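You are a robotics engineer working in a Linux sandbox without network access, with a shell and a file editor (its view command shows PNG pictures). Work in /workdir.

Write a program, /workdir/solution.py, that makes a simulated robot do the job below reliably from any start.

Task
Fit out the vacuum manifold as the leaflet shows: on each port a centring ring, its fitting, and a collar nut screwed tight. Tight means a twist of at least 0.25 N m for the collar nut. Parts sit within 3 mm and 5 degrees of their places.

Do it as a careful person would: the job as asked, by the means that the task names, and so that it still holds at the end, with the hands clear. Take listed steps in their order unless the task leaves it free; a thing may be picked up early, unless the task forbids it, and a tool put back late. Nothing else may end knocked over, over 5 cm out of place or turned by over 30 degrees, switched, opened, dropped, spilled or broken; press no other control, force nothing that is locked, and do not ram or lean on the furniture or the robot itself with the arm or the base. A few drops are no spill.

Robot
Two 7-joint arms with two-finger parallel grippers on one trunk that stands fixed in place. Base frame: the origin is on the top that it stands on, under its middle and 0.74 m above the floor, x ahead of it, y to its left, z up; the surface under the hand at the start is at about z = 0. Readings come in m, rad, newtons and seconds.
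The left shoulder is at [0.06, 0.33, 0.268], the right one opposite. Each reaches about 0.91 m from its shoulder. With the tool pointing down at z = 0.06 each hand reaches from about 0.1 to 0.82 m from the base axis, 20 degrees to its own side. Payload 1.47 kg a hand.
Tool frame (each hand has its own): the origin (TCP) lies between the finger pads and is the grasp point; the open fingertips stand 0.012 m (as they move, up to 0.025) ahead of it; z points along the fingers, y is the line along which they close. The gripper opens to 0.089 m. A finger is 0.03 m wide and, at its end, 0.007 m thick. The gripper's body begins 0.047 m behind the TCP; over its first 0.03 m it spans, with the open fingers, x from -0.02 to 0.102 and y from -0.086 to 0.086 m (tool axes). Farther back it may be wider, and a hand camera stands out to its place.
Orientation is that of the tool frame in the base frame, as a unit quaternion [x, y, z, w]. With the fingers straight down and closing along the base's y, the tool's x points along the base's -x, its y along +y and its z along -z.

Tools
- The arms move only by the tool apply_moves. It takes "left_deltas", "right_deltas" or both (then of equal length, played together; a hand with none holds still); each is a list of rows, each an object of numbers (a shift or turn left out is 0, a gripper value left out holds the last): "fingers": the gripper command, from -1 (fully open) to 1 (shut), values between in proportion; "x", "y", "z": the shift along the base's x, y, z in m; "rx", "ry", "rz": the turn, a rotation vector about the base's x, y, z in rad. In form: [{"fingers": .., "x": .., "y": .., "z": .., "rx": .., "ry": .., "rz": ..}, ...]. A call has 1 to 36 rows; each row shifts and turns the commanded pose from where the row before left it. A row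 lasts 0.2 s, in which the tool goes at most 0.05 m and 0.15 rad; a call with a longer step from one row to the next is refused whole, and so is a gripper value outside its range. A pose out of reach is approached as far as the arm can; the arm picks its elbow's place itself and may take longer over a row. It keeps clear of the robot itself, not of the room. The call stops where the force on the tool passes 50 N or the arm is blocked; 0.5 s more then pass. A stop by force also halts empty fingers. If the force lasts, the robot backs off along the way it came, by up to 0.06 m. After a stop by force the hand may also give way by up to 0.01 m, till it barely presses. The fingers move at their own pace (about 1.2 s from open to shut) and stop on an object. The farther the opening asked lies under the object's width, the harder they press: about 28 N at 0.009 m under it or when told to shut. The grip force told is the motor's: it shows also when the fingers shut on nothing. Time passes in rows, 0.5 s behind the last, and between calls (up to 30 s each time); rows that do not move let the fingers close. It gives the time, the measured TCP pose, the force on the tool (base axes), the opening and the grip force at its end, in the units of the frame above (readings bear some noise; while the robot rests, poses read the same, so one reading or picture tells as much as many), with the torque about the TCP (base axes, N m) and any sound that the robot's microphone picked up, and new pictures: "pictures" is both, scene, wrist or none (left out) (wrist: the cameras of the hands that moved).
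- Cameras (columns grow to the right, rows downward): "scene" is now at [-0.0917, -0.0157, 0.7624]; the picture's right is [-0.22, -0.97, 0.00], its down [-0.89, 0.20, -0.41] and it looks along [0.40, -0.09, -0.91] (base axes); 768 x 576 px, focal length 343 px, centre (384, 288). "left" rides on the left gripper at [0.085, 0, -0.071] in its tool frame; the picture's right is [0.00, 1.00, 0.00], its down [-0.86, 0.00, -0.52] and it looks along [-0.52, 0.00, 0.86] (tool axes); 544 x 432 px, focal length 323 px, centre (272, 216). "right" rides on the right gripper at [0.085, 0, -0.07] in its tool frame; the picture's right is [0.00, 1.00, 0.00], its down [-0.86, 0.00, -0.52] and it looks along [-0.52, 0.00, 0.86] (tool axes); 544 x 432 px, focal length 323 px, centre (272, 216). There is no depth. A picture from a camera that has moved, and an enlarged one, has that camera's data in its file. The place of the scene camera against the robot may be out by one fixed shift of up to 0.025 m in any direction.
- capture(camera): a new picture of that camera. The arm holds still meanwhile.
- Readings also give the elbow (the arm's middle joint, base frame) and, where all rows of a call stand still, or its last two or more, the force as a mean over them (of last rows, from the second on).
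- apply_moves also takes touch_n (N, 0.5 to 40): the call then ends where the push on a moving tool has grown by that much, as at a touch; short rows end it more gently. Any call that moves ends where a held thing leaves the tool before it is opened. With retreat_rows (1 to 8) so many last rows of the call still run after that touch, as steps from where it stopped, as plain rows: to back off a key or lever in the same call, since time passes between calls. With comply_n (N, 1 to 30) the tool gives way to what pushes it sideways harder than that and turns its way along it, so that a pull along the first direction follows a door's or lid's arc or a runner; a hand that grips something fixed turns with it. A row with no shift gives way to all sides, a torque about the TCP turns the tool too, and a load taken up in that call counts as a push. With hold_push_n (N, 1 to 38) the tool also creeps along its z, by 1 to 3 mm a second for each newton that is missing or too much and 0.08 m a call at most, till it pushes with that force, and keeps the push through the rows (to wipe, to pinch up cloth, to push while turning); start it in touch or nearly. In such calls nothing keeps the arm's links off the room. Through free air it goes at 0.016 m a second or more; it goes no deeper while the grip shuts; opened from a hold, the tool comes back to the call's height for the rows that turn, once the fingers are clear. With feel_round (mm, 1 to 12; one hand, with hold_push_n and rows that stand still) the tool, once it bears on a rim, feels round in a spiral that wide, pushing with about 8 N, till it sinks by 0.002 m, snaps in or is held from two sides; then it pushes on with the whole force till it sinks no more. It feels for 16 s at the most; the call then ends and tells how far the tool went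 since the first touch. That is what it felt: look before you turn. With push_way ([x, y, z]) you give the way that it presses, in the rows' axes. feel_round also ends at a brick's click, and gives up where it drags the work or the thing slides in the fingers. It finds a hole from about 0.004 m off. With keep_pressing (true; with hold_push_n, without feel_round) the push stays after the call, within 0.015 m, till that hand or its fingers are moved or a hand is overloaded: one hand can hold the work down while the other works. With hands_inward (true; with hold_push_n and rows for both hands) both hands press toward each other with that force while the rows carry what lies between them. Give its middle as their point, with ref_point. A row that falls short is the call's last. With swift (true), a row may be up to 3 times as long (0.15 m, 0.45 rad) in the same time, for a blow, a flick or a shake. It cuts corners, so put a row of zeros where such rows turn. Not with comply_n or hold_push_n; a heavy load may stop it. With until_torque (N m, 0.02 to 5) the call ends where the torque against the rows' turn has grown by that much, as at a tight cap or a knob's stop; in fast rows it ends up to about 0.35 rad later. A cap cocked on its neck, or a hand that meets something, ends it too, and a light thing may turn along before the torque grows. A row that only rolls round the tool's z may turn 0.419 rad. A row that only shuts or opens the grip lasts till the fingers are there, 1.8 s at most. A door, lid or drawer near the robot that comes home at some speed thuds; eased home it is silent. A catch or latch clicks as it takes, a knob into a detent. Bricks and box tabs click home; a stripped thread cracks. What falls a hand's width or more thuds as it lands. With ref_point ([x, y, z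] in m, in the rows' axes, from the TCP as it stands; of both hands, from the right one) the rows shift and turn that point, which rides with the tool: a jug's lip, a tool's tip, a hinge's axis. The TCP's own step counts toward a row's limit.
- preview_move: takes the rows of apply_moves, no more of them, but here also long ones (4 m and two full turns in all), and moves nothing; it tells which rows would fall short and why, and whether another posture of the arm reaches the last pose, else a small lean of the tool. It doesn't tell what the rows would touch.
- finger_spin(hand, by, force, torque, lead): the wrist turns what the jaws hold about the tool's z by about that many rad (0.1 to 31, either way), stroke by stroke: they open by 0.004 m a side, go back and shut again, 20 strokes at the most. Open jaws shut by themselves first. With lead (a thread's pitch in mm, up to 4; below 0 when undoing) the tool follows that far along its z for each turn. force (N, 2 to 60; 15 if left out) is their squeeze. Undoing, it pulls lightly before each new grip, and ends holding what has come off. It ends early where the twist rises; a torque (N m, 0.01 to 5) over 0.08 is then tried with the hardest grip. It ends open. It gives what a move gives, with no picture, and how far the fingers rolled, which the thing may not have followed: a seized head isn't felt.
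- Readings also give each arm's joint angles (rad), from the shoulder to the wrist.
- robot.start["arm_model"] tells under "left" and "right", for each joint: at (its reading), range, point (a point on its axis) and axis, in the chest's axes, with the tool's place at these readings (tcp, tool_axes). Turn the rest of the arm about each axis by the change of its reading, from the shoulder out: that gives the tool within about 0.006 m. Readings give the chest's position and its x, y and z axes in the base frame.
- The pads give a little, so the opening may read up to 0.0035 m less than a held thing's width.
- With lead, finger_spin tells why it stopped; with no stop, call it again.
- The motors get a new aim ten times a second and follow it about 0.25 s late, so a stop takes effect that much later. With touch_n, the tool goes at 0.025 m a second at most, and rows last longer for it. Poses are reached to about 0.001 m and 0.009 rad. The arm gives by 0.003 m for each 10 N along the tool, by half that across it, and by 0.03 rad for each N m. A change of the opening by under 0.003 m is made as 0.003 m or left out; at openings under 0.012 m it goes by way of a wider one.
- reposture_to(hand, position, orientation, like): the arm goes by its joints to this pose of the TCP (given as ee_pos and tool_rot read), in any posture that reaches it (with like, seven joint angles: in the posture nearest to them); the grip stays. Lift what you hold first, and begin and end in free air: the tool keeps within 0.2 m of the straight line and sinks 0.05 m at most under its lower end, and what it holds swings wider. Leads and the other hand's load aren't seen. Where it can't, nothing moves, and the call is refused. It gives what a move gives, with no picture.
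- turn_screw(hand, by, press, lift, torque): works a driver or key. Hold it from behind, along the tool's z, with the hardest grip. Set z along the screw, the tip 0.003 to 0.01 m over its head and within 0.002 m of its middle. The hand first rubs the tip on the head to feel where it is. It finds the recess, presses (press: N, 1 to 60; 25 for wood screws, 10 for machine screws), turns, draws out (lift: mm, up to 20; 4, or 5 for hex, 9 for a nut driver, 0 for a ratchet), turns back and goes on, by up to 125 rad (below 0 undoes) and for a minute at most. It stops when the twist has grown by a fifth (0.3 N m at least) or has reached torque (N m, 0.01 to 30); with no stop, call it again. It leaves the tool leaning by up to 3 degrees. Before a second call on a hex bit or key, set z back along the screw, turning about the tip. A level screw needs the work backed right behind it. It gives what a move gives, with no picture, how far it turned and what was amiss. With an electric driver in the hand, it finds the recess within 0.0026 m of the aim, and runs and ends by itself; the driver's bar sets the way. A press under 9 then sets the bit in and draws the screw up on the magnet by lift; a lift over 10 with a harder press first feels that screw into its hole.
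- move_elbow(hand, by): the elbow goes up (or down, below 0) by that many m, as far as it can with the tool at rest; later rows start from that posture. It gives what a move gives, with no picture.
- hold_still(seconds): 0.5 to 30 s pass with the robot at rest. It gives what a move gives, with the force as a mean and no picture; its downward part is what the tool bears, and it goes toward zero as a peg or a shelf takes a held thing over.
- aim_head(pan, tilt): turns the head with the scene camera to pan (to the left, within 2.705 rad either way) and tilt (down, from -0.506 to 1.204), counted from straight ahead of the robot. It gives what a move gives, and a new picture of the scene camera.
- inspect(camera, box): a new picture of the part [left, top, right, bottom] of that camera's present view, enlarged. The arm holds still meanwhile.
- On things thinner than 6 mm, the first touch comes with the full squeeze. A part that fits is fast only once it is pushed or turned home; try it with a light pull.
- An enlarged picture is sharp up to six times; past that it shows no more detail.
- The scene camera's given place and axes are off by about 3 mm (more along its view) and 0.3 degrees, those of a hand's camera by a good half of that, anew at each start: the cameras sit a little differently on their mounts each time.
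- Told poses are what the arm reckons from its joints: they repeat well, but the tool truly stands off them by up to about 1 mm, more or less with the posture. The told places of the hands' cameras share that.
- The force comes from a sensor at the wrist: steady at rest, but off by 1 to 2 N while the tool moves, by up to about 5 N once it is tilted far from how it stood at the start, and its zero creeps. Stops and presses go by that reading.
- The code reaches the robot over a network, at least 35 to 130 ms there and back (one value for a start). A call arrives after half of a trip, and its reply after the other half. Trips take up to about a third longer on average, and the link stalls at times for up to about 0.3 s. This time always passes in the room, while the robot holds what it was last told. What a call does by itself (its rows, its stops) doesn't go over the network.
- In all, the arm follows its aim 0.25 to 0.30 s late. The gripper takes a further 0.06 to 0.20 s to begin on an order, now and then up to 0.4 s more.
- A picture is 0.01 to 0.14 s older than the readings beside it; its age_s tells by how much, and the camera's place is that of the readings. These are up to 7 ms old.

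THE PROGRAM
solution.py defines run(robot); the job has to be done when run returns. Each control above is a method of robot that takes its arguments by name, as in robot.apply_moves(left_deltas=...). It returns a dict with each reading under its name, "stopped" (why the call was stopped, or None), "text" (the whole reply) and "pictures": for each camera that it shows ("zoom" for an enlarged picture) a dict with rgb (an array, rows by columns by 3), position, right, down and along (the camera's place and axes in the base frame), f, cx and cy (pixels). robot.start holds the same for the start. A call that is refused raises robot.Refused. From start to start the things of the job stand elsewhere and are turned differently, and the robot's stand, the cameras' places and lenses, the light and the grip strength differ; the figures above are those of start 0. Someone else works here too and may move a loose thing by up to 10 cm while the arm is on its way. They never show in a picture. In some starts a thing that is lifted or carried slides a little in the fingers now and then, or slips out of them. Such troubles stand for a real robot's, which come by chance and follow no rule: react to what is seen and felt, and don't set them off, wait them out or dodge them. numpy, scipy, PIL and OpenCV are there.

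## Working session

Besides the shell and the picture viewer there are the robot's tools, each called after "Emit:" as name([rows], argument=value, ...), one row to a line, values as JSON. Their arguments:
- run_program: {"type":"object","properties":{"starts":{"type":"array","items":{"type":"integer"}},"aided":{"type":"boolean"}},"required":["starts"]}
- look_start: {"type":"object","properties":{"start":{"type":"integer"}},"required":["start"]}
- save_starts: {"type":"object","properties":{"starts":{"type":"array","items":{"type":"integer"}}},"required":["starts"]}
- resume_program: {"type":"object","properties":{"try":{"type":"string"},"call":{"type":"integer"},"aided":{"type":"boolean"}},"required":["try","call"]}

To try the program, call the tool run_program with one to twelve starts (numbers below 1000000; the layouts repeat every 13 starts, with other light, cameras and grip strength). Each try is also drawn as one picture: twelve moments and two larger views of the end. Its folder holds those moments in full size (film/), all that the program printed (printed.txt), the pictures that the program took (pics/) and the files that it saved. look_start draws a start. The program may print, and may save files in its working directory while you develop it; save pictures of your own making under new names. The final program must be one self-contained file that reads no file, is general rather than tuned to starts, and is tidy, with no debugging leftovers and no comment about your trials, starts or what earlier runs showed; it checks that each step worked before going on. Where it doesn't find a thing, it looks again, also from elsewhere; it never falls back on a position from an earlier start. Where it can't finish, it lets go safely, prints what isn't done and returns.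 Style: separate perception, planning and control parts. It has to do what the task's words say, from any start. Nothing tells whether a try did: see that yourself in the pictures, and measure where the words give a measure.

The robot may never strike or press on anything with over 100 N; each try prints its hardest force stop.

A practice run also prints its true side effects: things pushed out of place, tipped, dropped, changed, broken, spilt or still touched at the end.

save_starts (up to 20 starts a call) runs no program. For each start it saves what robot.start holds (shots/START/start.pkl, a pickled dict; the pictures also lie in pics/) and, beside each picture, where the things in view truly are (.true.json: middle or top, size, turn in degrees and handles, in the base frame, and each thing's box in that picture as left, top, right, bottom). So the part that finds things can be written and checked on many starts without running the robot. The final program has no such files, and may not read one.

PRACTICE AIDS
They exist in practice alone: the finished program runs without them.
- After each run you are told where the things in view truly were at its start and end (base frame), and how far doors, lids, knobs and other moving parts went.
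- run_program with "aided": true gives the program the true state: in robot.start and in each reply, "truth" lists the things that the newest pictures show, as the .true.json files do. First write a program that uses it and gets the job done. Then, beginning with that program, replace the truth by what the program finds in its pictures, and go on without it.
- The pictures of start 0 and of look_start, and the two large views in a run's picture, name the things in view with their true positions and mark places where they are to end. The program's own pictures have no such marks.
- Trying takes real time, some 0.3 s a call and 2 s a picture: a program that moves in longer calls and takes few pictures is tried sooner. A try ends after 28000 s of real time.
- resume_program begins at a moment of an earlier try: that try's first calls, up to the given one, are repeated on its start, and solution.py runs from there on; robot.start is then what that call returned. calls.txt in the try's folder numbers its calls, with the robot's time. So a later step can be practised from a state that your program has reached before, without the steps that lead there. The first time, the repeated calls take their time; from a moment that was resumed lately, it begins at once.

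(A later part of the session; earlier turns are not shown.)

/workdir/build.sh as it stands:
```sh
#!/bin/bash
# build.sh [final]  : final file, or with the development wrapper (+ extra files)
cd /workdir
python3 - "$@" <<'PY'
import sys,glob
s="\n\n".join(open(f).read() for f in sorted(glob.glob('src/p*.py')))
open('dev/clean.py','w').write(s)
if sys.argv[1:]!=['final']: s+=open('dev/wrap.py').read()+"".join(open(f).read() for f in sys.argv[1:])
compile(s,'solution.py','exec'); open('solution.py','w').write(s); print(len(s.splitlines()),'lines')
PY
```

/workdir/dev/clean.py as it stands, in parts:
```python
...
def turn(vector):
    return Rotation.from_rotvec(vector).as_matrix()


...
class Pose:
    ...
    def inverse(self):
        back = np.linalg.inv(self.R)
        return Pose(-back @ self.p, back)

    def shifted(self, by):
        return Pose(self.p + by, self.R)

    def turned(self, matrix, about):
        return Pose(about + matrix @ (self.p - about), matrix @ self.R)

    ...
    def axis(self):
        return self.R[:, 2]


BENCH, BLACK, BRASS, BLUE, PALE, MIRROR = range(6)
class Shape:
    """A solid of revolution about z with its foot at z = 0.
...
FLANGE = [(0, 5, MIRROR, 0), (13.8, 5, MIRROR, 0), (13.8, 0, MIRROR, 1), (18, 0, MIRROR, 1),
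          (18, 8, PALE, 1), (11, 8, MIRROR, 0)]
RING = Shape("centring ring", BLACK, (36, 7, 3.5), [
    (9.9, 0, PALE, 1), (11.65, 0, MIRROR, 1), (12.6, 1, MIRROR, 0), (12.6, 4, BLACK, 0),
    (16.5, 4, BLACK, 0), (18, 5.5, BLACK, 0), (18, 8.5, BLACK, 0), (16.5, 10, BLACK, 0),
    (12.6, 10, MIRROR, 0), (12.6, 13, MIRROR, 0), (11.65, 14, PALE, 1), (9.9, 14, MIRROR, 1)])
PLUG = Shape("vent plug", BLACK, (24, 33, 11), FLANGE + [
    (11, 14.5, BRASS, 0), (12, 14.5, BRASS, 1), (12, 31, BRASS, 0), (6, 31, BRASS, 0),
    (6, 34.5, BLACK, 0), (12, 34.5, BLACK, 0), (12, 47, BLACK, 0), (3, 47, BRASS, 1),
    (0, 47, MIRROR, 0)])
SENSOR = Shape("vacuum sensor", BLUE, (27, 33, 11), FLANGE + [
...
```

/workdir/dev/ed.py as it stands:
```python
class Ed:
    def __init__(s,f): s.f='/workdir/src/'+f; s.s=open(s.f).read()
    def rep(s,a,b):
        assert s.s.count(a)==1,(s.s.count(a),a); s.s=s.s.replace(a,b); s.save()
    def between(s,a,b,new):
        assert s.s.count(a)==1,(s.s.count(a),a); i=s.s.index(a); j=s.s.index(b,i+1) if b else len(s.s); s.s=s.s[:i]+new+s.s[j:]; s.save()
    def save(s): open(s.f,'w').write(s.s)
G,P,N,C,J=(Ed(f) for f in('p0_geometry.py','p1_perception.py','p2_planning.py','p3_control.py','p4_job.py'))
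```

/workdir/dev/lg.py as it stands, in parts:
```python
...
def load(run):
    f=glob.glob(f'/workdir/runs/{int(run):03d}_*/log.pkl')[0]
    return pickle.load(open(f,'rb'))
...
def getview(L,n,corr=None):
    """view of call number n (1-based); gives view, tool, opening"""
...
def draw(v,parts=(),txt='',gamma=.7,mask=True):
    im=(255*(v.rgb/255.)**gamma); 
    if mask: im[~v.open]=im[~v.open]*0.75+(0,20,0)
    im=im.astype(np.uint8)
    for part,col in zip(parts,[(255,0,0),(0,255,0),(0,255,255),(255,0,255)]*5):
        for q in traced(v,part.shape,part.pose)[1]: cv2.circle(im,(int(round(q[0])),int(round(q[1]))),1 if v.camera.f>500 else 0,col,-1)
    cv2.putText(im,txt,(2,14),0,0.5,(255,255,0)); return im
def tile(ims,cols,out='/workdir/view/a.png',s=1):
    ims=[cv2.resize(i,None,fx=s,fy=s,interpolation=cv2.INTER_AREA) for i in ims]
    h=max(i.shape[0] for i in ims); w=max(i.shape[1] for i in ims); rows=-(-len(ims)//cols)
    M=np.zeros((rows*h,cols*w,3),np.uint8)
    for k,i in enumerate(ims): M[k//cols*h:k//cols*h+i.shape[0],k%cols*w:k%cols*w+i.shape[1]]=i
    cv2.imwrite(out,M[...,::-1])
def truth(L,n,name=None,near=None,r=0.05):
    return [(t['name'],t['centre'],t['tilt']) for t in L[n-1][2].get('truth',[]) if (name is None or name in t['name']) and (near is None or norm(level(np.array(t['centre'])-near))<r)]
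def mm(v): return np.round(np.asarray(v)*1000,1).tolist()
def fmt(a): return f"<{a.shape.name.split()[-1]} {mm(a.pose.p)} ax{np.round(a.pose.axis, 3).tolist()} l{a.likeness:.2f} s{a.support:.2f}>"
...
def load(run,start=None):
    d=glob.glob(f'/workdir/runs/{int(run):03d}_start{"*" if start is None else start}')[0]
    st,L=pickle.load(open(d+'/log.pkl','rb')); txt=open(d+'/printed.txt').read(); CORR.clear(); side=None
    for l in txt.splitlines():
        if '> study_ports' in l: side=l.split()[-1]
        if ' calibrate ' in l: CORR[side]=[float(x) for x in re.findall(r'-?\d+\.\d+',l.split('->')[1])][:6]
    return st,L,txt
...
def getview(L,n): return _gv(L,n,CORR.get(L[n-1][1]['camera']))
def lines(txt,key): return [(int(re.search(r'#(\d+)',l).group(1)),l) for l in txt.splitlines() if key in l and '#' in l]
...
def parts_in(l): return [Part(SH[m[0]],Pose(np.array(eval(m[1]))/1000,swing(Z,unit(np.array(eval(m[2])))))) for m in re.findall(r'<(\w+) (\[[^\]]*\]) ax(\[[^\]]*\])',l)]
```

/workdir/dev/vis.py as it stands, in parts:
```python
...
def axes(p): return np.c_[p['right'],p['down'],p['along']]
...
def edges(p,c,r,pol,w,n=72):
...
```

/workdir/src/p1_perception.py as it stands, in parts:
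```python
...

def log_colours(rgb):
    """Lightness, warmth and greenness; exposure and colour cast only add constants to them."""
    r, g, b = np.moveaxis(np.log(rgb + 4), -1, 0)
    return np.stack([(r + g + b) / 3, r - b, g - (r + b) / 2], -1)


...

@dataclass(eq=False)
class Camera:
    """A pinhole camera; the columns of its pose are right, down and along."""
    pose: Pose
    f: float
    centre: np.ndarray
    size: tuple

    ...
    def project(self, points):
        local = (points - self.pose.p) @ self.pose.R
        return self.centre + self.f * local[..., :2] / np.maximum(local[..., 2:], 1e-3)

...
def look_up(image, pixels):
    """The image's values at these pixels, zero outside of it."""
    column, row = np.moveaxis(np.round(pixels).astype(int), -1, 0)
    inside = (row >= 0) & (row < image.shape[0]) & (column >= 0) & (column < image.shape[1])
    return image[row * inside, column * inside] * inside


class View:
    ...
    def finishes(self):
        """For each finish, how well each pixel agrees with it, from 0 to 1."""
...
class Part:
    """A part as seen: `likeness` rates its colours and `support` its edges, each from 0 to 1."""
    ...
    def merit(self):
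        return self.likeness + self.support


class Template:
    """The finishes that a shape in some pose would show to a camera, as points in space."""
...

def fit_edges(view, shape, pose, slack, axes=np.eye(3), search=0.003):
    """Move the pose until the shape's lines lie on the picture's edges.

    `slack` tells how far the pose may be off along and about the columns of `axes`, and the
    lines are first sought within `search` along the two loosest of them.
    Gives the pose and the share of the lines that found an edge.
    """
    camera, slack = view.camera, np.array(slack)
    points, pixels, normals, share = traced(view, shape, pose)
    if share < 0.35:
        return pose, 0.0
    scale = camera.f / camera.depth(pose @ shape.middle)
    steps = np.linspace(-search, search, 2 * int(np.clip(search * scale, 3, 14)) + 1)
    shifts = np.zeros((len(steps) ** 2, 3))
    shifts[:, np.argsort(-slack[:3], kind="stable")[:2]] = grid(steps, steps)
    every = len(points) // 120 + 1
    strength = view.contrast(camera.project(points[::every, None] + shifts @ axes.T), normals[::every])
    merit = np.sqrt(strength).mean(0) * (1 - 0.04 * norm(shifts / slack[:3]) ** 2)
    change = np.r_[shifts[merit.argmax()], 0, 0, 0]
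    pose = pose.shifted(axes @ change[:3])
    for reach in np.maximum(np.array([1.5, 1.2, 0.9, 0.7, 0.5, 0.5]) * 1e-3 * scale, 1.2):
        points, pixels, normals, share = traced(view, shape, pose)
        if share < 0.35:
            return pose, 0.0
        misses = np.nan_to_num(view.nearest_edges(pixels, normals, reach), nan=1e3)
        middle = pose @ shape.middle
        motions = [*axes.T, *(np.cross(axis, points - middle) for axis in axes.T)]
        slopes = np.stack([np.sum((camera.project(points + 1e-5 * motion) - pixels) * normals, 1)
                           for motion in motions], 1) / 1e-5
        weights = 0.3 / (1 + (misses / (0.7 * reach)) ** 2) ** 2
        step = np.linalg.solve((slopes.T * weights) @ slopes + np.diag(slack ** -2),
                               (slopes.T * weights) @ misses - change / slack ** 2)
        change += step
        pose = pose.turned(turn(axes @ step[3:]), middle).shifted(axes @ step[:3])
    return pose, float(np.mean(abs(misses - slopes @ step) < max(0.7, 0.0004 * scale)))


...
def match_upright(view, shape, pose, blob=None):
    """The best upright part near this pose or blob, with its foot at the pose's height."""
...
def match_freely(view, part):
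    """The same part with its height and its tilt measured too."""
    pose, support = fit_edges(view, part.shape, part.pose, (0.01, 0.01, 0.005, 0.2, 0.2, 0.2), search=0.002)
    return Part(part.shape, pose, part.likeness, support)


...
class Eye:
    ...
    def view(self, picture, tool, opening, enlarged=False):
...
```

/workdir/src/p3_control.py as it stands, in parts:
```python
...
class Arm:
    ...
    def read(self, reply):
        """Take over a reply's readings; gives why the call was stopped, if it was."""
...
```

View /workdir/start0/pics/000_scene.png

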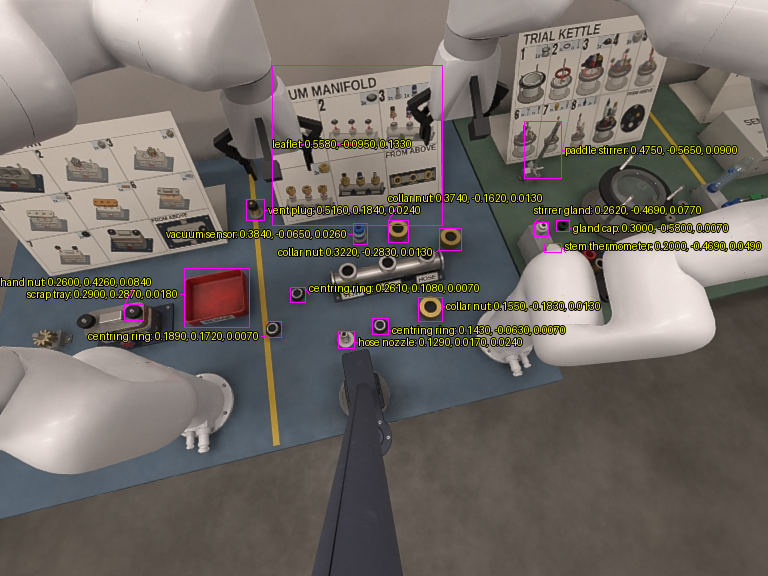

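```bash
cd /workdir && cat > /tmp/e.py <<'EOF'
exec(open('/workdir/dev/ed.py').read())
P.rep('''def fit_edges(view, shape, pose, slack, axes=np.eye(3), search=0.003):
    """Move the pose until the shape's lines lie on the picture's edges.

    `slack` tells how far the pose may be off along and about the columns of `axes`, and the
    lines are first sought within `search` along the two loosest of them.
    Gives the pose and the share of the lines that found an edge.
    """
    camera, slack = view.camera, np.array(slack)
''','''def fit_edges(view, shape, pose, slack, axes=np.eye(3), search=0.003, squash=FIXED):
    """Move the pose until the shape's lines lie on the picture's edges.

    `slack` tells how far the pose may be off along and about the columns of `axes`, and the
    lines are first sought within `search` along the two loosest of them. `squash` is the share
    by which the shape may give along the second column.
    Gives the pose and the share of the lines that found an edge.
    """
    camera, slack = view.camera, np.array([*slack, squash])
''')
P.rep("change = np.r_[shifts[merit.argmax()], 0, 0, 0]","change = np.r_[shifts[merit.argmax()], 0, 0, 0, 0]")
P.rep('''        middle = pose @ shape.middle
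        motions = [*axes.T, *(np.cross(axis, points - middle) for axis in axes.T)]
''','''        middle, across = pose @ shape.middle, np.outer(axes[:, 1], axes[:, 1])
        motions = [*axes.T, *(np.cross(axis, points - middle) for axis in axes.T), (points - middle) @ across]
''')
P.rep("pose = pose.turned(turn(axes @ step[3:]), middle).shifted(axes @ step[:3])","pose = pose.turned(turn(axes @ step[3:6]) + step[6] * across, middle).shifted(axes @ step[:3])")
P.rep('''def log_colours(rgb):''','''FIXED = 1e-6  # the slack of a quantity that is taken as known


def log_colours(rgb):''')
EOF
python3 /tmp/e.py; bash build.sh; cat > /tmp/a.py <<'EOF'
exec(open('/workdir/dev/lg.py').read())
for run,s in [(9,0),(10,0),(10,1),(10,2),(10,3)]:
    st,L,txt=load(run,s)
    for n,l in lines(txt,'find_held'):
        ps=parts_in(l)
        if ps[0].shape is not RING: continue
        v,tool,op=getview(L,n); prior=ps[0]
        tr=truth(L,n,'ring',tool.p,0.02)
        tr=[mm(tool.inverse()@np.array(t[1])) for t in tr if t[1][2]>0.1]
        out=[]
        for slack in [(0.004,0.003,FIXED,FIXED,FIXED,FIXED),(0.004,0.003,0.003,FIXED,FIXED,FIXED),(0.004,0.003,0.003,0.02,0.1,FIXED)]:
            start=tool@prior.pose.turned(np.diag([1,0.94,1]),prior.middle)
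            pose,sup=fit_edges(v,RING,start,slack,tool.R,0.004,squash=0.05)
            q=tool.inverse()@pose
            out.append(f"{mm(q@RING.middle)} sq{np.linalg.det(q.R):.3f} ax{np.round(q.axis[:2],3).tolist()} s{sup:.2f}")
        print(run,s,L[n-1][1]['camera'][0],'prior',mm(prior.middle),'true',tr,'\n     ',' | '.join(out))
EOF
python3 /tmp/a.py
```

```text
1516 linesTraceback (most recent call last):
  File "/tmp/a.py", line 3, in <module>
    st,L,txt=load(run,s)
             ~~~~^^^^^^^
  File "<string>", line 41, in load
FileNotFoundError: [Errno 2] No such file or directory: '/workdir/runs/009_start0/log.pkl'
```

```bash
cd /workdir && sed -i 's/\[(9,0),/[/' /tmp/a.py && python3 /tmp/a.py
```

```text
10 0 l prior [-0.5, -0.0, 21.1] true [[0.6, -0.2, 20.9]] 
      [-0.9, 0.5, 21.1] sq0.920 ax[0.0, -0.0] s0.97 | [-0.0, 0.5, 20.2] sq0.907 ax[0.0, -0.0] s0.97 | [-0.1, 0.5, 20.3] sq0.907 ax[0.003, -0.004] s0.97
10 0 l prior [-0.5, 0.0, 20.5] true [[1.2, 0.2, 21.1]] 
      [-0.5, 0.5, 20.5] sq0.930 ax[0.002, 0.0] s0.96 | [0.7, 0.5, 19.3] sq0.910 ax[0.002, 0.0] s0.96 | [0.7, 0.5, 19.2] sq0.910 ax[0.001, 0.004] s0.96
10 0 r prior [0.1, 0.0, 20.7] true [[-1.4, 0.1, 20.4]] 
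      [-0.1, -0.0, 20.7] sq0.891 ax[0.002, -0.0] s0.99 | [-1.2, -0.0, 21.9] sq0.910 ax[0.002, -0.0] s0.99 | [-1.3, -0.0, 22.0] sq0.910 ax[0.003, -0.002] s0.99
10 1 r prior [1.0, 0.0, 21.1] true [[0.4, -0.3, 20.7]] 
      [1.1, 0.0, 21.1] sq0.893 ax[0.002, 0.0] s0.97 | [0.2, 0.0, 22.2] sq0.909 ax[0.002, 0.0] s0.97 | [0.1, 0.0, 22.2] sq0.909 ax[0.003, 0.001] s0.97
10 1 r prior [0.6, 0.0, 21.2] true [[-0.0, 0.7, 20.6]] 
      [-0.1, 0.3, 21.2] sq0.901 ax[0.004, -0.0] s0.99 | [-1.0, 0.3, 22.2] sq0.915 ax[0.004, -0.0] s0.98 | [-1.0, 0.3, 22.1] sq0.915 ax[0.002, -0.006] s0.98
10 2 l prior [-0.4, 0.0, 20.8] true [[0.0, -0.1, 21.2]] 
      [0.0, 0.6, 20.8] sq0.905 ax[0.004, -0.0] s0.97 | [-0.1, 0.6, 21.0] sq0.908 ax[0.004, -0.0] s0.97 | [-0.2, 0.6, 21.0] sq0.908 ax[0.005, -0.007] s0.97
10 2 l prior [-0.6, 0.0, 20.6] true [[-0.7, -0.3, 20.6]] 
      [-0.7, 0.4, 20.6] sq0.922 ax[0.002, -0.0] s0.97 | [-0.2, 0.4, 20.1] sq0.914 ax[0.002, -0.0] s0.97 | [-0.3, 0.4, 20.2] sq0.914 ax[0.005, -0.001] s0.97
10 2 l prior [-0.5, 0.0, 20.9] true [[-0.6, -0.3, 21.3]] 
      [-0.0, 0.8, 20.9] sq0.911 ax[-0.001, 0.0] s0.96 | [0.2, 0.8, 20.7] sq0.907 ax[-0.001, 0.0] s0.96 | [0.3, 0.7, 20.6] sq0.906 ax[-0.003, 0.005] s0.95
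10 3 l prior [-0.2, -0.0, 20.1] true [[-0.3, 0.3, 20.6]] 
      [-0.2, 0.7, 20.1] sq0.918 ax[-0.0, -0.0] s0.98 | [-0.5, 0.7, 20.3] sq0.921 ax[-0.0, -0.0] s0.98 | [-0.3, 0.7, 20.2] sq0.921 ax[-0.004, -0.002] s0.97
10 3 l prior [-0.6, 0.0, 20.8] true [[-0.8, 0.6, 20.9]] 
      [-1.0, 0.7, 20.8] sq0.909 ax[-0.003, -0.0] s0.97 | [-0.9, 0.7, 20.7] sq0.907 ax[-0.003, -0.0] s0.97 | [-0.8, 0.7, 20.6] sq0.907 ax[-0.005, -0.002] s0.97
```

```bash
cd /workdir && cat > /tmp/a.py <<'EOF'
exec(open('/workdir/dev/lg.py').read())
st,L,txt=load(10,2)
for n,l in lines(txt,'plug'): print(l[:230])
ims=[]
for n,l in lines(txt,'find_held'):
    ps=parts_in(l)
    if ps[0].shape is not PLUG: continue
    v,tool,op=getview(L,n); prior=ps[0]
    p=Part(PLUG,tool@prior.pose)
    px=v.camera.project(p.middle).astype(int)
    a=draw(v,[],mask=False); b=draw(v,[p],mask=False)
    ims+=[a,b]
for n,l in lines(txt,'match_freely'):
    ps=parts_in(l)
    if ps[0].shape is not PLUG: continue
    v,tool,op=getview(L,n)
    ims+=[draw(v,[],mask=False),draw(v,[ps[0]],mask=False)]
tile(ims,2,s=1.3)
EOF
python3 /tmp/a.py
```

```text
[0 #6]    look  -> . +<plug [356.8, -199.9, 0.0] ax[0.0, 0.0, 1.0] l0.80 s0.84> +<nut [396.2, -405.0, 0.0] ax[0.0, 0.0, 1.0] l0.95 s0.86>
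[146 #112] > fit plug 0 1
[146 #112] > pick_up [<plug [356.8, -199.0, -0.0] ax[0.0, 0.0, 1.0] l0.80 s0.84>] [left,right]
[150 #116]    confirm <plug [357.2, -199.2, -0.0] ax[0.0, 0.0, 1.0] l0.80 s0.84> -> None 
[154 #119]    confirm <plug [357.2, -199.2, -0.0] ax[0.0, 0.0, 1.0] l0.80 s0.84> -> None 
[156 #120]    grip left <plug [357.2, -199.2, 0.0] ax[0.0, 0.0, 1.0] l0.80 s0.84> -> True tcp[357.2, -199.7, 47.1] F[0.0, -0.1, 0.2] op0.0256 sq28.0 held<plug [357.4, -199.5, 0.0] ax[-0.0, 0.001, 1.0] l1.00 s1.00>
[160 #124]    find_held <pose [259.3, -67.7, 182.7]> <plug [-0.2, 0.0, 47.1] ax[-0.002, 0.0, -1.0] l1.00 s1.00> 0.0256 -> <plug [0.2, 0.5, 45.3] ax[0.044, -0.0, -0.999] l1.00 s0.87> 
[164 #126]    lower_onto <ring [259.5, -68.0, 72.0] ax[0.0, 0.0, 1.0] l0.85 s0.91> -> False tcp[261.8, -67.1, 129.8] F[-0.3, -0.1, -1.3] op0.0256 sq28.2 held<plug [259.7, -68.4, 84.5] ax[0.001, 0.005, 1.0] l1.00 s1.00>
[165 #128]    find_held <pose [258.8, -67.2, 183.5]> <plug [0.2, 0.5, 45.3] ax[0.044, -0.0, -0.999] l1.00 s0.87> 0.0256 -> <plug [0.0, 0.7, 45.3] ax[0.044, -0.0, -0.999] l1.00 s0.76> 
[172 #133]    lower_onto <ring [260.1, -67.3, 72.0] ax[0.0, 0.0, 1.0] l0.69 s0.90> -> True tcp[261.6, -66.7, 129.5] F[-0.4, -0.3, -0.5] op0.0256 sq27.9 held<plug [259.8, -67.5, 84.2] ax[-0.004, -0.0, 1.0] l1.00 s1.00>
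[174 #136]    match_freely <plug [260.1, -67.4, 82.0] ax[0.0, 0.0, 1.0] l0.54 s0.89> -> <plug [259.3, -68.1, 85.2] ax[-0.017, -0.017, 1.0] l0.54 s0.86> 
[177 #139]    look  -> . -plug
[278 #262]    line_up 0 <plug [259.4, -67.6, 82.0] ax[0.0, 0.0, 1.0] l1.00 s1.00> -> <plug [260.4, -67.9, 82.0] ax[0.0, 0.0, 1.0] l0.58 s0.72> 
[287 #267]    lower_onto <plug [260.4, -67.9, 82.0] ax[0.0, 0.0, 1.0] l0.58 s0.72> -> True tcp[259.9, -67.8, 104.6] F[0.1, -0.8, -2.7] op0.0492 sq25.4 held<nut [259.2, -68.1, 74.7] ax[0.006, 0.001, 1.0] l1.00 s1.00>
```

View /workdir/view/a.png

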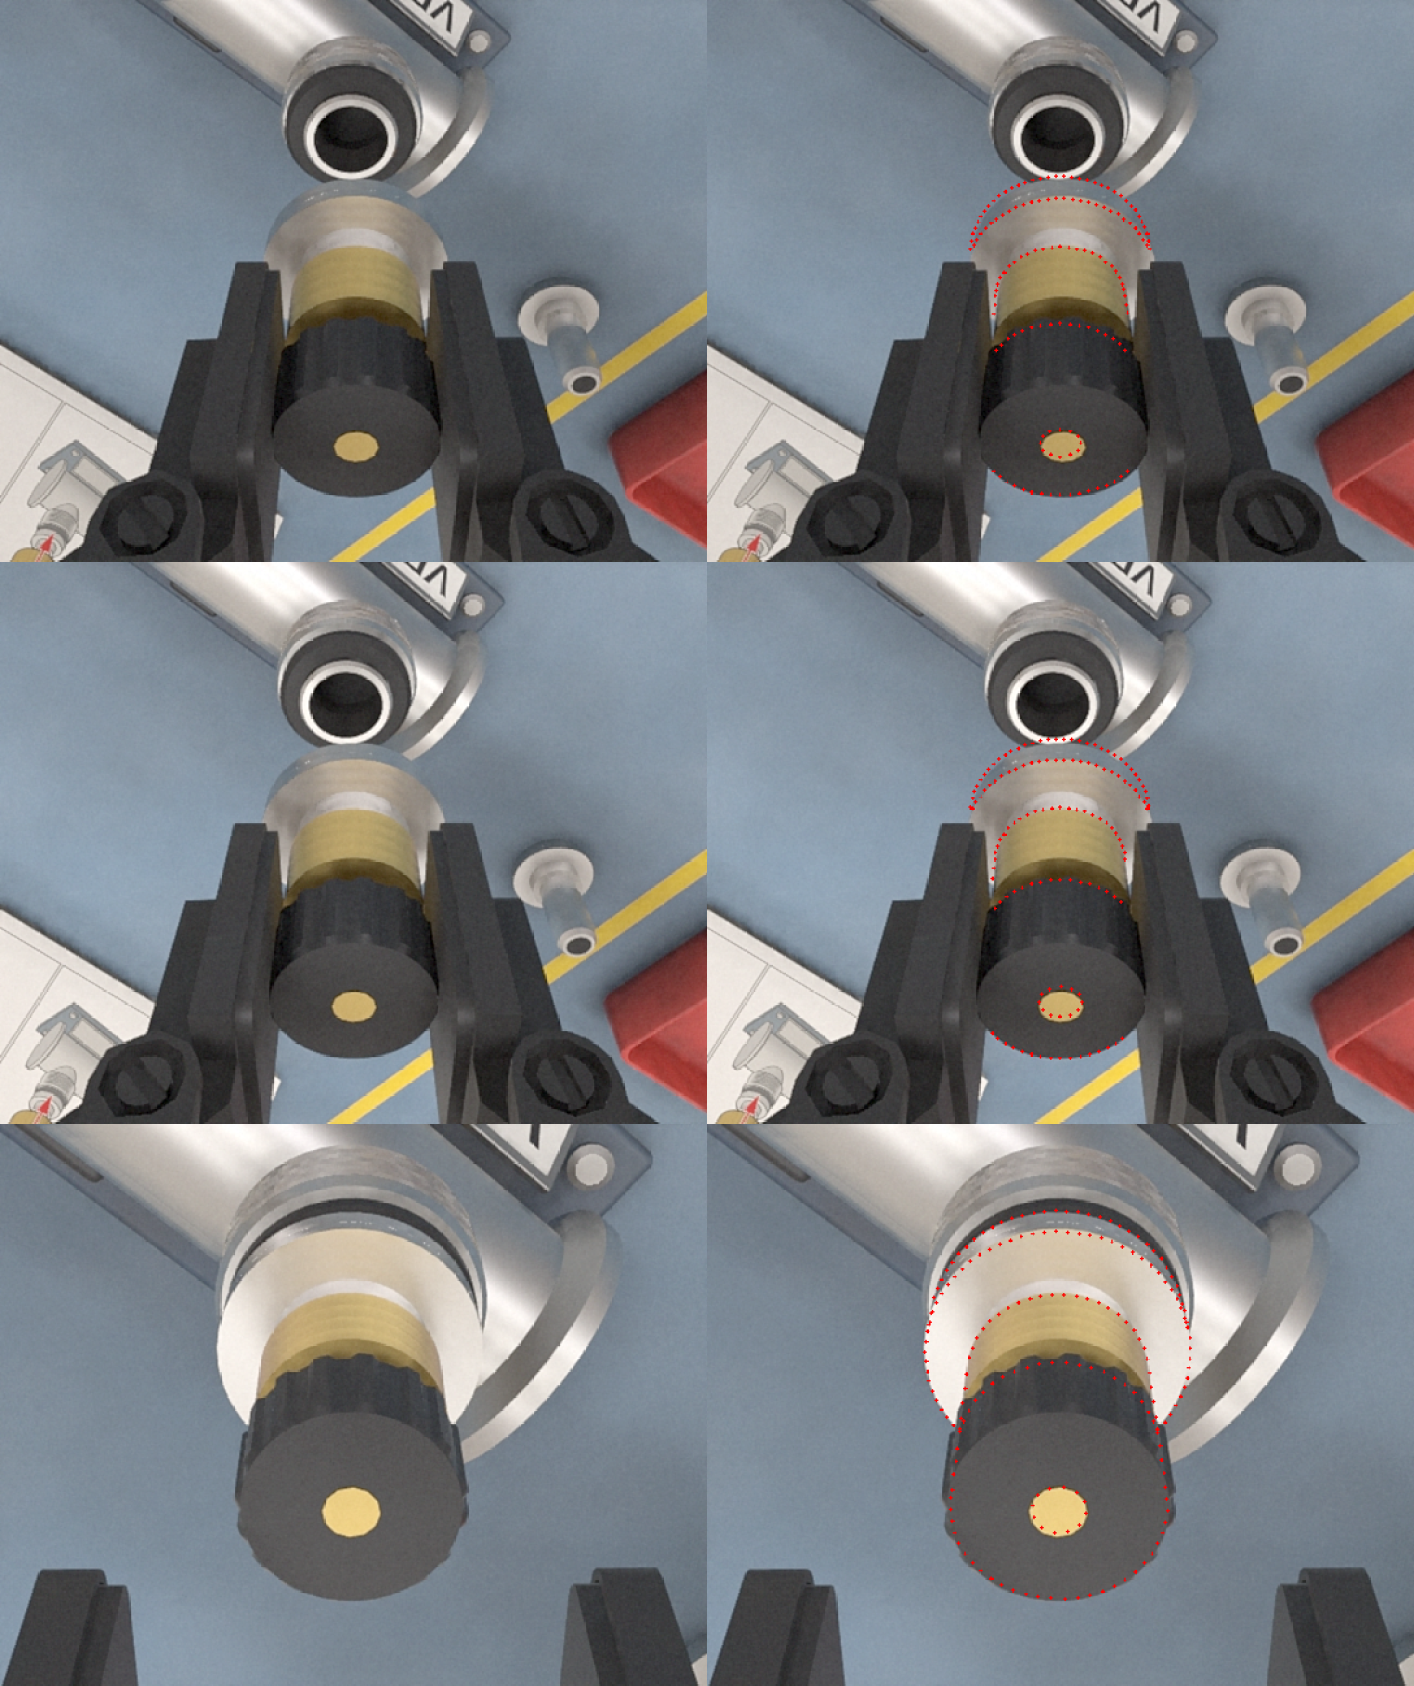

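```bash
cd /workdir && cat > /tmp/e.py <<'EOF'
exec(open('/workdir/dev/ed.py').read())
G.rep('''PLUG = Shape("vent plug", BLACK, (24, 33, 11), FLANGE + [
    (11, 14.5, BRASS, 0), (12, 14.5, BRASS, 1), (12, 31, BRASS, 0), (6, 31, BRASS, 0),
    (6, 34.5, BLACK, 0), (12, 34.5, BLACK, 0), (12, 47, BLACK, 0), (3, 47, BRASS, 1),
    (0, 47, MIRROR, 0)])''','''PLUG = Shape("vent plug", BLACK, (25.5, 33, 11), FLANGE + [
    (11, 14.5, BRASS, 0), (12, 14.5, BRASS, 1), (12, 29, BRASS, 0), (6, 29, BRASS, 0),
    (6, 34.7, BLACK, 0), (12.7, 34.7, BLACK, 0), (12.7, 45.5, BLACK, 0), (12, 47, BLACK, 0),
    (3.1, 47.4, BRASS, 1), (0, 47.4, MIRROR, 0)])''')
G.rep("\n\n\n\n\n@dataclass(eq=False)\nclass Block","\n\n\n@dataclass(eq=False)\nclass Block")
EOF
python3 /tmp/e.py; bash build.sh; cat > /tmp/a.py <<'EOF'
exec(open('/workdir/dev/lg.py').read())
st,L,txt=load(10,2)
names='BENCH BLACK BRASS BLUE PALE'.split()
for n,l in lines(txt,'find_held'):
    ps=parts_in(l); sh=ps[0].shape
    if sh is RING: continue
    v,tool,op=getview(L,n); prior=ps[0]
    out=[]
    for slack in [(0.004,0.003,FIXED,FIXED,FIXED,FIXED),(0.004,0.003,0.003,FIXED,FIXED,FIXED),(0.004,0.003,0.003,0.02,0.1,FIXED)]:
        pose,sup=fit_edges(v,sh,tool@prior.pose,slack,tool.R,0.004)
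        q=tool.inverse()@pose
        out.append(f"{mm(q.p)} ax{np.round(q.axis[:2],3).tolist()} s{sup:.2f}")
    print(fmt(prior),'\n    ',' | '.join(out))
for n,l in lines(txt,'match_freely'):
    ps=parts_in(l); v,tool,op=getview(L,n); p=match_upright(v,ps[0].shape,ps[0].pose)
    t=Template(v.camera,p.shape,p.pose,False)
    print(fmt(p),fmt(match_freely(v,p)),{names[f]:(round(float(look_up(v.finishes[f],v.camera.project(q)).mean()),2),np.round([np.median(look_up(c,v.camera.project(q))) for c in v.colours],2).tolist()) for f,q in t.groups.items()})
EOF
python3 /tmp/a.py
```

```text
1514 lines
<plug [-0.2, 0.0, 47.1] ax[-0.002, 0.0, -1.0] l1.00 s1.00> 
     [-0.2, 0.4, 47.1] ax[-0.002, -0.0] s0.79 | [0.6, 0.5, 46.2] ax[-0.002, -0.0] s0.78 | [0.3, 0.5, 45.9] ax[0.018, -0.002] s0.90
<plug [0.2, 0.5, 45.3] ax[0.044, -0.0, -0.999] l1.00 s1.00> 
     [-0.0, 0.6, 45.3] ax[0.044, -0.0] s0.90 | [-0.2, 0.6, 45.5] ax[0.044, -0.0] s0.93 | [-0.0, 0.7, 45.7] ax[0.03, -0.004] s0.82
<sensor [0.3, 0.0, 47.1] ax[0.006, -0.0, -1.0] l1.00 s1.00> 
     [0.2, 0.7, 47.1] ax[0.006, -0.0] s0.89 | [-0.4, 0.7, 47.7] ax[0.006, -0.0] s0.87 | [-0.5, 0.8, 47.6] ax[0.012, -0.004] s0.90
<nozzle [0.3, 0.0, 45.6] ax[-0.002, -0.0, -1.0] l1.00 s1.00> 
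     [0.2, 0.4, 45.6] ax[-0.002, 0.0] s0.90 | [0.7, 0.4, 45.2] ax[-0.002, -0.0] s0.81 | [0.7, 0.4, 44.8] ax[0.008, 0.0] s0.84
<nut [0.2, 0.0, 29.9] ax[-0.003, 0.0, -1.0] l1.00 s1.00> 
     [-0.2, 0.5, 29.9] ax[-0.003, 0.0] s0.84 | [0.3, 0.5, 29.3] ax[-0.003, 0.0] s0.89 | [0.3, 0.3, 29.3] ax[-0.002, 0.006] s0.90
<nut [-0.4, 0.0, 29.4] ax[-0.003, 0.0, -1.0] l1.00 s1.00> 
     [-0.5, -0.2, 29.4] ax[-0.003, -0.0] s0.88 | [-0.6, -0.2, 29.6] ax[-0.003, -0.0] s0.88 | [-0.7, -0.2, 29.6] ax[-0.0, -0.002] s0.86
<nut [-0.4, 0.0, 30.0] ax[0.006, -0.0, -1.0] l1.00 s1.00> 
     [-0.2, -0.2, 30.0] ax[0.006, -0.0] s0.83 | [-0.7, -0.2, 30.5] ax[0.006, -0.0] s0.85 | [-0.6, -0.1, 30.4] ax[0.004, -0.005] s0.88
<ring [259.5, -68.0, 72.0] ax[0.0, 0.0, 1.0] l0.98 s0.99> <ring [259.5, -68.0, 72.0] ax[-0.0, 0.004, 1.0] l0.98 s0.99> {'BLACK': (0.97, [-0.7300000190734863, 0.30000001192092896, -0.019999999552965164]), 'PALE': (0.99, [0.7300000190734863, 0.3499999940395355, -0.009999999776482582])}
<ring [259.0, -157.7, 72.0] ax[0.0, 0.0, 1.0] l0.99 s1.00> <ring [259.1, -157.7, 72.0] ax[-0.003, -0.0, 1.0] l0.99 s1.00> {'BLACK': (0.98, [-0.6899999976158142, 0.30000001192092896, -0.019999999552965164]), 'PALE': (1.0, [0.75, 0.3400000035762787, -0.009999999776482582])}
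<ring [260.1, -247.9, 72.0] ax[0.0, 0.0, 1.0] l0.98 s0.99> <ring [260.1, -247.9, 72.2] ax[-0.004, 0.0, 1.0] l0.98 s1.00> {'BLACK': (0.97, [-0.699999988079071, 0.30000001192092896, -0.019999999552965164]), 'PALE': (1.0, [0.800000011920929, 0.33000001311302185, -0.009999999776482582])}
<plug [260.1, -67.5, 82.0] ax[0.0, 0.0, 1.0] l0.56 s0.94> <plug [259.6, -67.9, 83.7] ax[-0.004, -0.004, 1.0] l0.56 s0.96> {'BLACK': (0.23, [-0.23999999463558197, 0.2800000011920929, -0.029999999329447746]), 'BRASS': (0.91, [0.550000011920929, 0.9599999785423279, 0.1599999964237213]), 'PALE': (0.99, [0.8899999856948853, 0.4000000059604645, -0.0])}
<sensor [259.3, -158.0, 82.0] ax[0.0, 0.0, 1.0] l0.81 s0.94> <sensor [259.6, -157.8, 81.8] ax[-0.007, -0.003, 1.0] l0.81 s0.97> {'BLACK': (0.41, [-0.3799999952316284, 0.30000001192092896, -0.019999999552965164]), 'BLUE': (0.95, [0.03999999910593033, -0.6499999761581421, -0.09000000357627869]), 'PALE': (0.99, [0.550000011920929, 0.33000001311302185, -0.009999999776482582])}
<nozzle [260.0, -248.4, 82.0] ax[0.0, 0.0, 1.0] l0.96 s0.80> <nozzle [259.9, -248.5, 82.0] ax[0.002, 0.002, 1.0] l0.96 s0.80> {'BLACK': (0.9, [-0.7699999809265137, 0.33000001311302185, -0.019999999552965164]), 'PALE': (0.99, [0.7200000286102295, 0.3400000035762787, -0.009999999776482582])}
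<nut [259.5, -67.8, 67.0] ax[0.0, 0.0, 1.0] l0.74 s0.66> <nut [259.6, -67.8, 67.0] ax[-0.007, -0.001, 1.0] l0.74 s0.65> {'BRASS': (0.73, [0.7900000214576721, 0.9900000095367432, 0.20000000298023224])}
<nut [259.9, -158.2, 67.0] ax[0.0, 0.0, 1.0] l0.55 s0.64> <nut [259.8, -157.8, 66.4] ax[0.003, -0.008, 1.0] l0.55 s0.66> {'BRASS': (0.54, [0.4000000059604645, 0.6000000238418579, 0.10999999940395355])}
<nut [259.9, -248.3, 67.0] ax[0.0, 0.0, 1.0] l0.76 s0.79> <nut [260.0, -248.0, 66.3] ax[0.0, -0.006, 1.0] l0.76 s0.79> {'BRASS': (0.76, [0.5400000214576721, 0.7799999713897705, 0.20000000298023224])}
```

```bash
cd /workdir && for s in 0 1 2 3; do echo "== $s"; grep -c PREVIEW runs/010_start$s/printed.txt; done; grep -B3 -A1 PREVIEW runs/010_start1/printed.txt | cut -c1-250 | head -20;  grep -B3 -A1 PREVIEW runs/010_start3/printed.txt | cut -c1-250 | head -20; grep -B3 -A1 PREVIEW runs/010_start0/printed.txt | cut -c1-250 | head -20; grep -B3 -A1 PREVIEW runs/010_start2/printed.txt | cut -c1-250 | head -20
```

```text
== 0
0
== 1
0
== 2
47
== 3
1
[58 #46]    calibrate  -> . n11 [-1.6, -0.3, -0.4] [0.2, -0.4, 0.3]
[58 #46] > fit ring 0 3
[58 #46] > pick_up [<ring [372.7, -74.6, 0.0] ax[0.0, 0.0, 1.0] l0.99 s0.98>,<ring [452.7, 206.3, 0.0] ax[0.0, 0.0, 1.0] l0.86 s0.98>,<ring [154.5, -163.4, 0.0] ax[0.0, 0.0, 1.0] l1.00 s0.96>] [left,right]
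      PREVIEW left hand would fall short: row 5, 6, 7 (row 5: the arm would meet the other arm; short by 0.011 m and 0.017 rad; another posture of the arm reaches the last pose)
[63 #50]    approach 0.0500 -> <goal left [372.7, -74.6, 27.6] st[-0.91, 0.51, 0.03, 0.0, 0.0, -2.05] c0.05> 
[216 #168]    match_freely <nozzle [259.9, -248.4, 82.0] ax[0.0, 0.0, 1.0] l0.96 s0.80> -> <nozzle [259.9, -248.5, 82.0] ax[0.002, 0.002, 1.0] l0.96 s0.80> 
[216 #168] > fit nut 0 3
[216 #168] > pick_up [<nut [397.1, -405.5, 0.0] ax[0.0, 0.0, 1.0] l0.95 s0.86>,<nut [144.5, -155.2, 0.0] ax[0.0, 0.0, 1.0] l0.93 s0.86>,<nut [333.2, -285.5, 0.0] ax[0.0, 0.0, 1.0] l0.65 s0.86>] [left,right]
      PREVIEW left hand would fall short: row 2, 3, 4, 5, 6, 7, 8 (row 2: the arm would meet the other arm; short by 0.013 m and 0.0 rad; another posture of the arm reaches the last pose)
      PREVIEW left hand would fall short: row 3, 4, 5, 6, 7, 8 (row 3: the arm would meet the other arm; short by 0.064 m and 0.105 rad; another posture of the arm reaches the last pose)
      PREVIEW left hand would fall short: row 3, 4, 5, 6, 7, 8 (row 3: the arm would meet the other arm; short by 0.03 m and 0.175 rad; another posture of the arm reaches the last pose)
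[220 #173]    approach 0.0640 -> <goal left [144.5, -155.2, 29.6] st[-1.4, 0.49, 0.03, 0.0, 0.0, 0.35] c0.05> 
--
[225 #177]    confirm <nut [145.4, -153.9, 0.0] ax[0.0, 0.0, 1.0] l0.93 s0.86> -> None 
[227 #178]    grip left <nut [145.4, -154.0, -0.0] ax[0.0, 0.0, 1.0] l0.93 s0.86> -> True tcp[145.1, -153.5, 29.8] F[0.4, 0.0, 0.1] op0.0499 sq27.9 held<nut [145.4, -154.0, 0.0] ax[-0.002, -0.001, 1.0] l1.00 s1.00>
[229 #179] > put_on 0
      PREVIEW left hand would fall short: row 1 (row 1: the arm would meet the other arm; short by 0.014 m and 0.0 rad; another posture of the arm reaches the last pose)
      PREVIEW left hand would fall short: row 1 (row 1: the arm would meet the other arm; short by 0.014 m and 0.0 rad; another posture of the arm reaches the last pose)
      PREVIEW left hand would fall short: row 1 (row 1: the arm would meet the other arm; short by 0.014 m and 0.0 rad; another posture of the arm reaches the last pose)
      PREVIEW left hand would fall short: row 1, 2 (row 1: the arm would meet the other arm; short by 0.014 m and 0.0 rad; another posture of the arm reaches the last pose)
      PREVIEW left hand would fall short: row 1 (row 1: the arm would meet the other arm; short by 0.014 m and 0.0 rad; another posture of the arm reaches the last pose)
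      PREVIEW left hand would fall short: row 1, 2, 3, 4, 5, 6, 7, 8, 9, 10 (row 1: the arm would meet the other arm; short by 0.014 m and 0.0 rad; another posture of the arm reaches the last pose)
      PREVIEW left hand would fall short: row 1 (row 1: the arm would meet the other arm; short by 0.014 m and 0.0 rad; another posture of the arm reaches the last pose)
      PREVIEW left hand would fall short: row 1 (row 1: the arm would meet the other arm; short by 0.014 m and 0.0 rad; another posture of the arm reaches the last pose)
      PREVIEW left hand would fall short: row 1 (row 1: the arm would meet the other arm; short by 0.014 m and 0.0 rad; another posture of the arm reaches the last pose)
```

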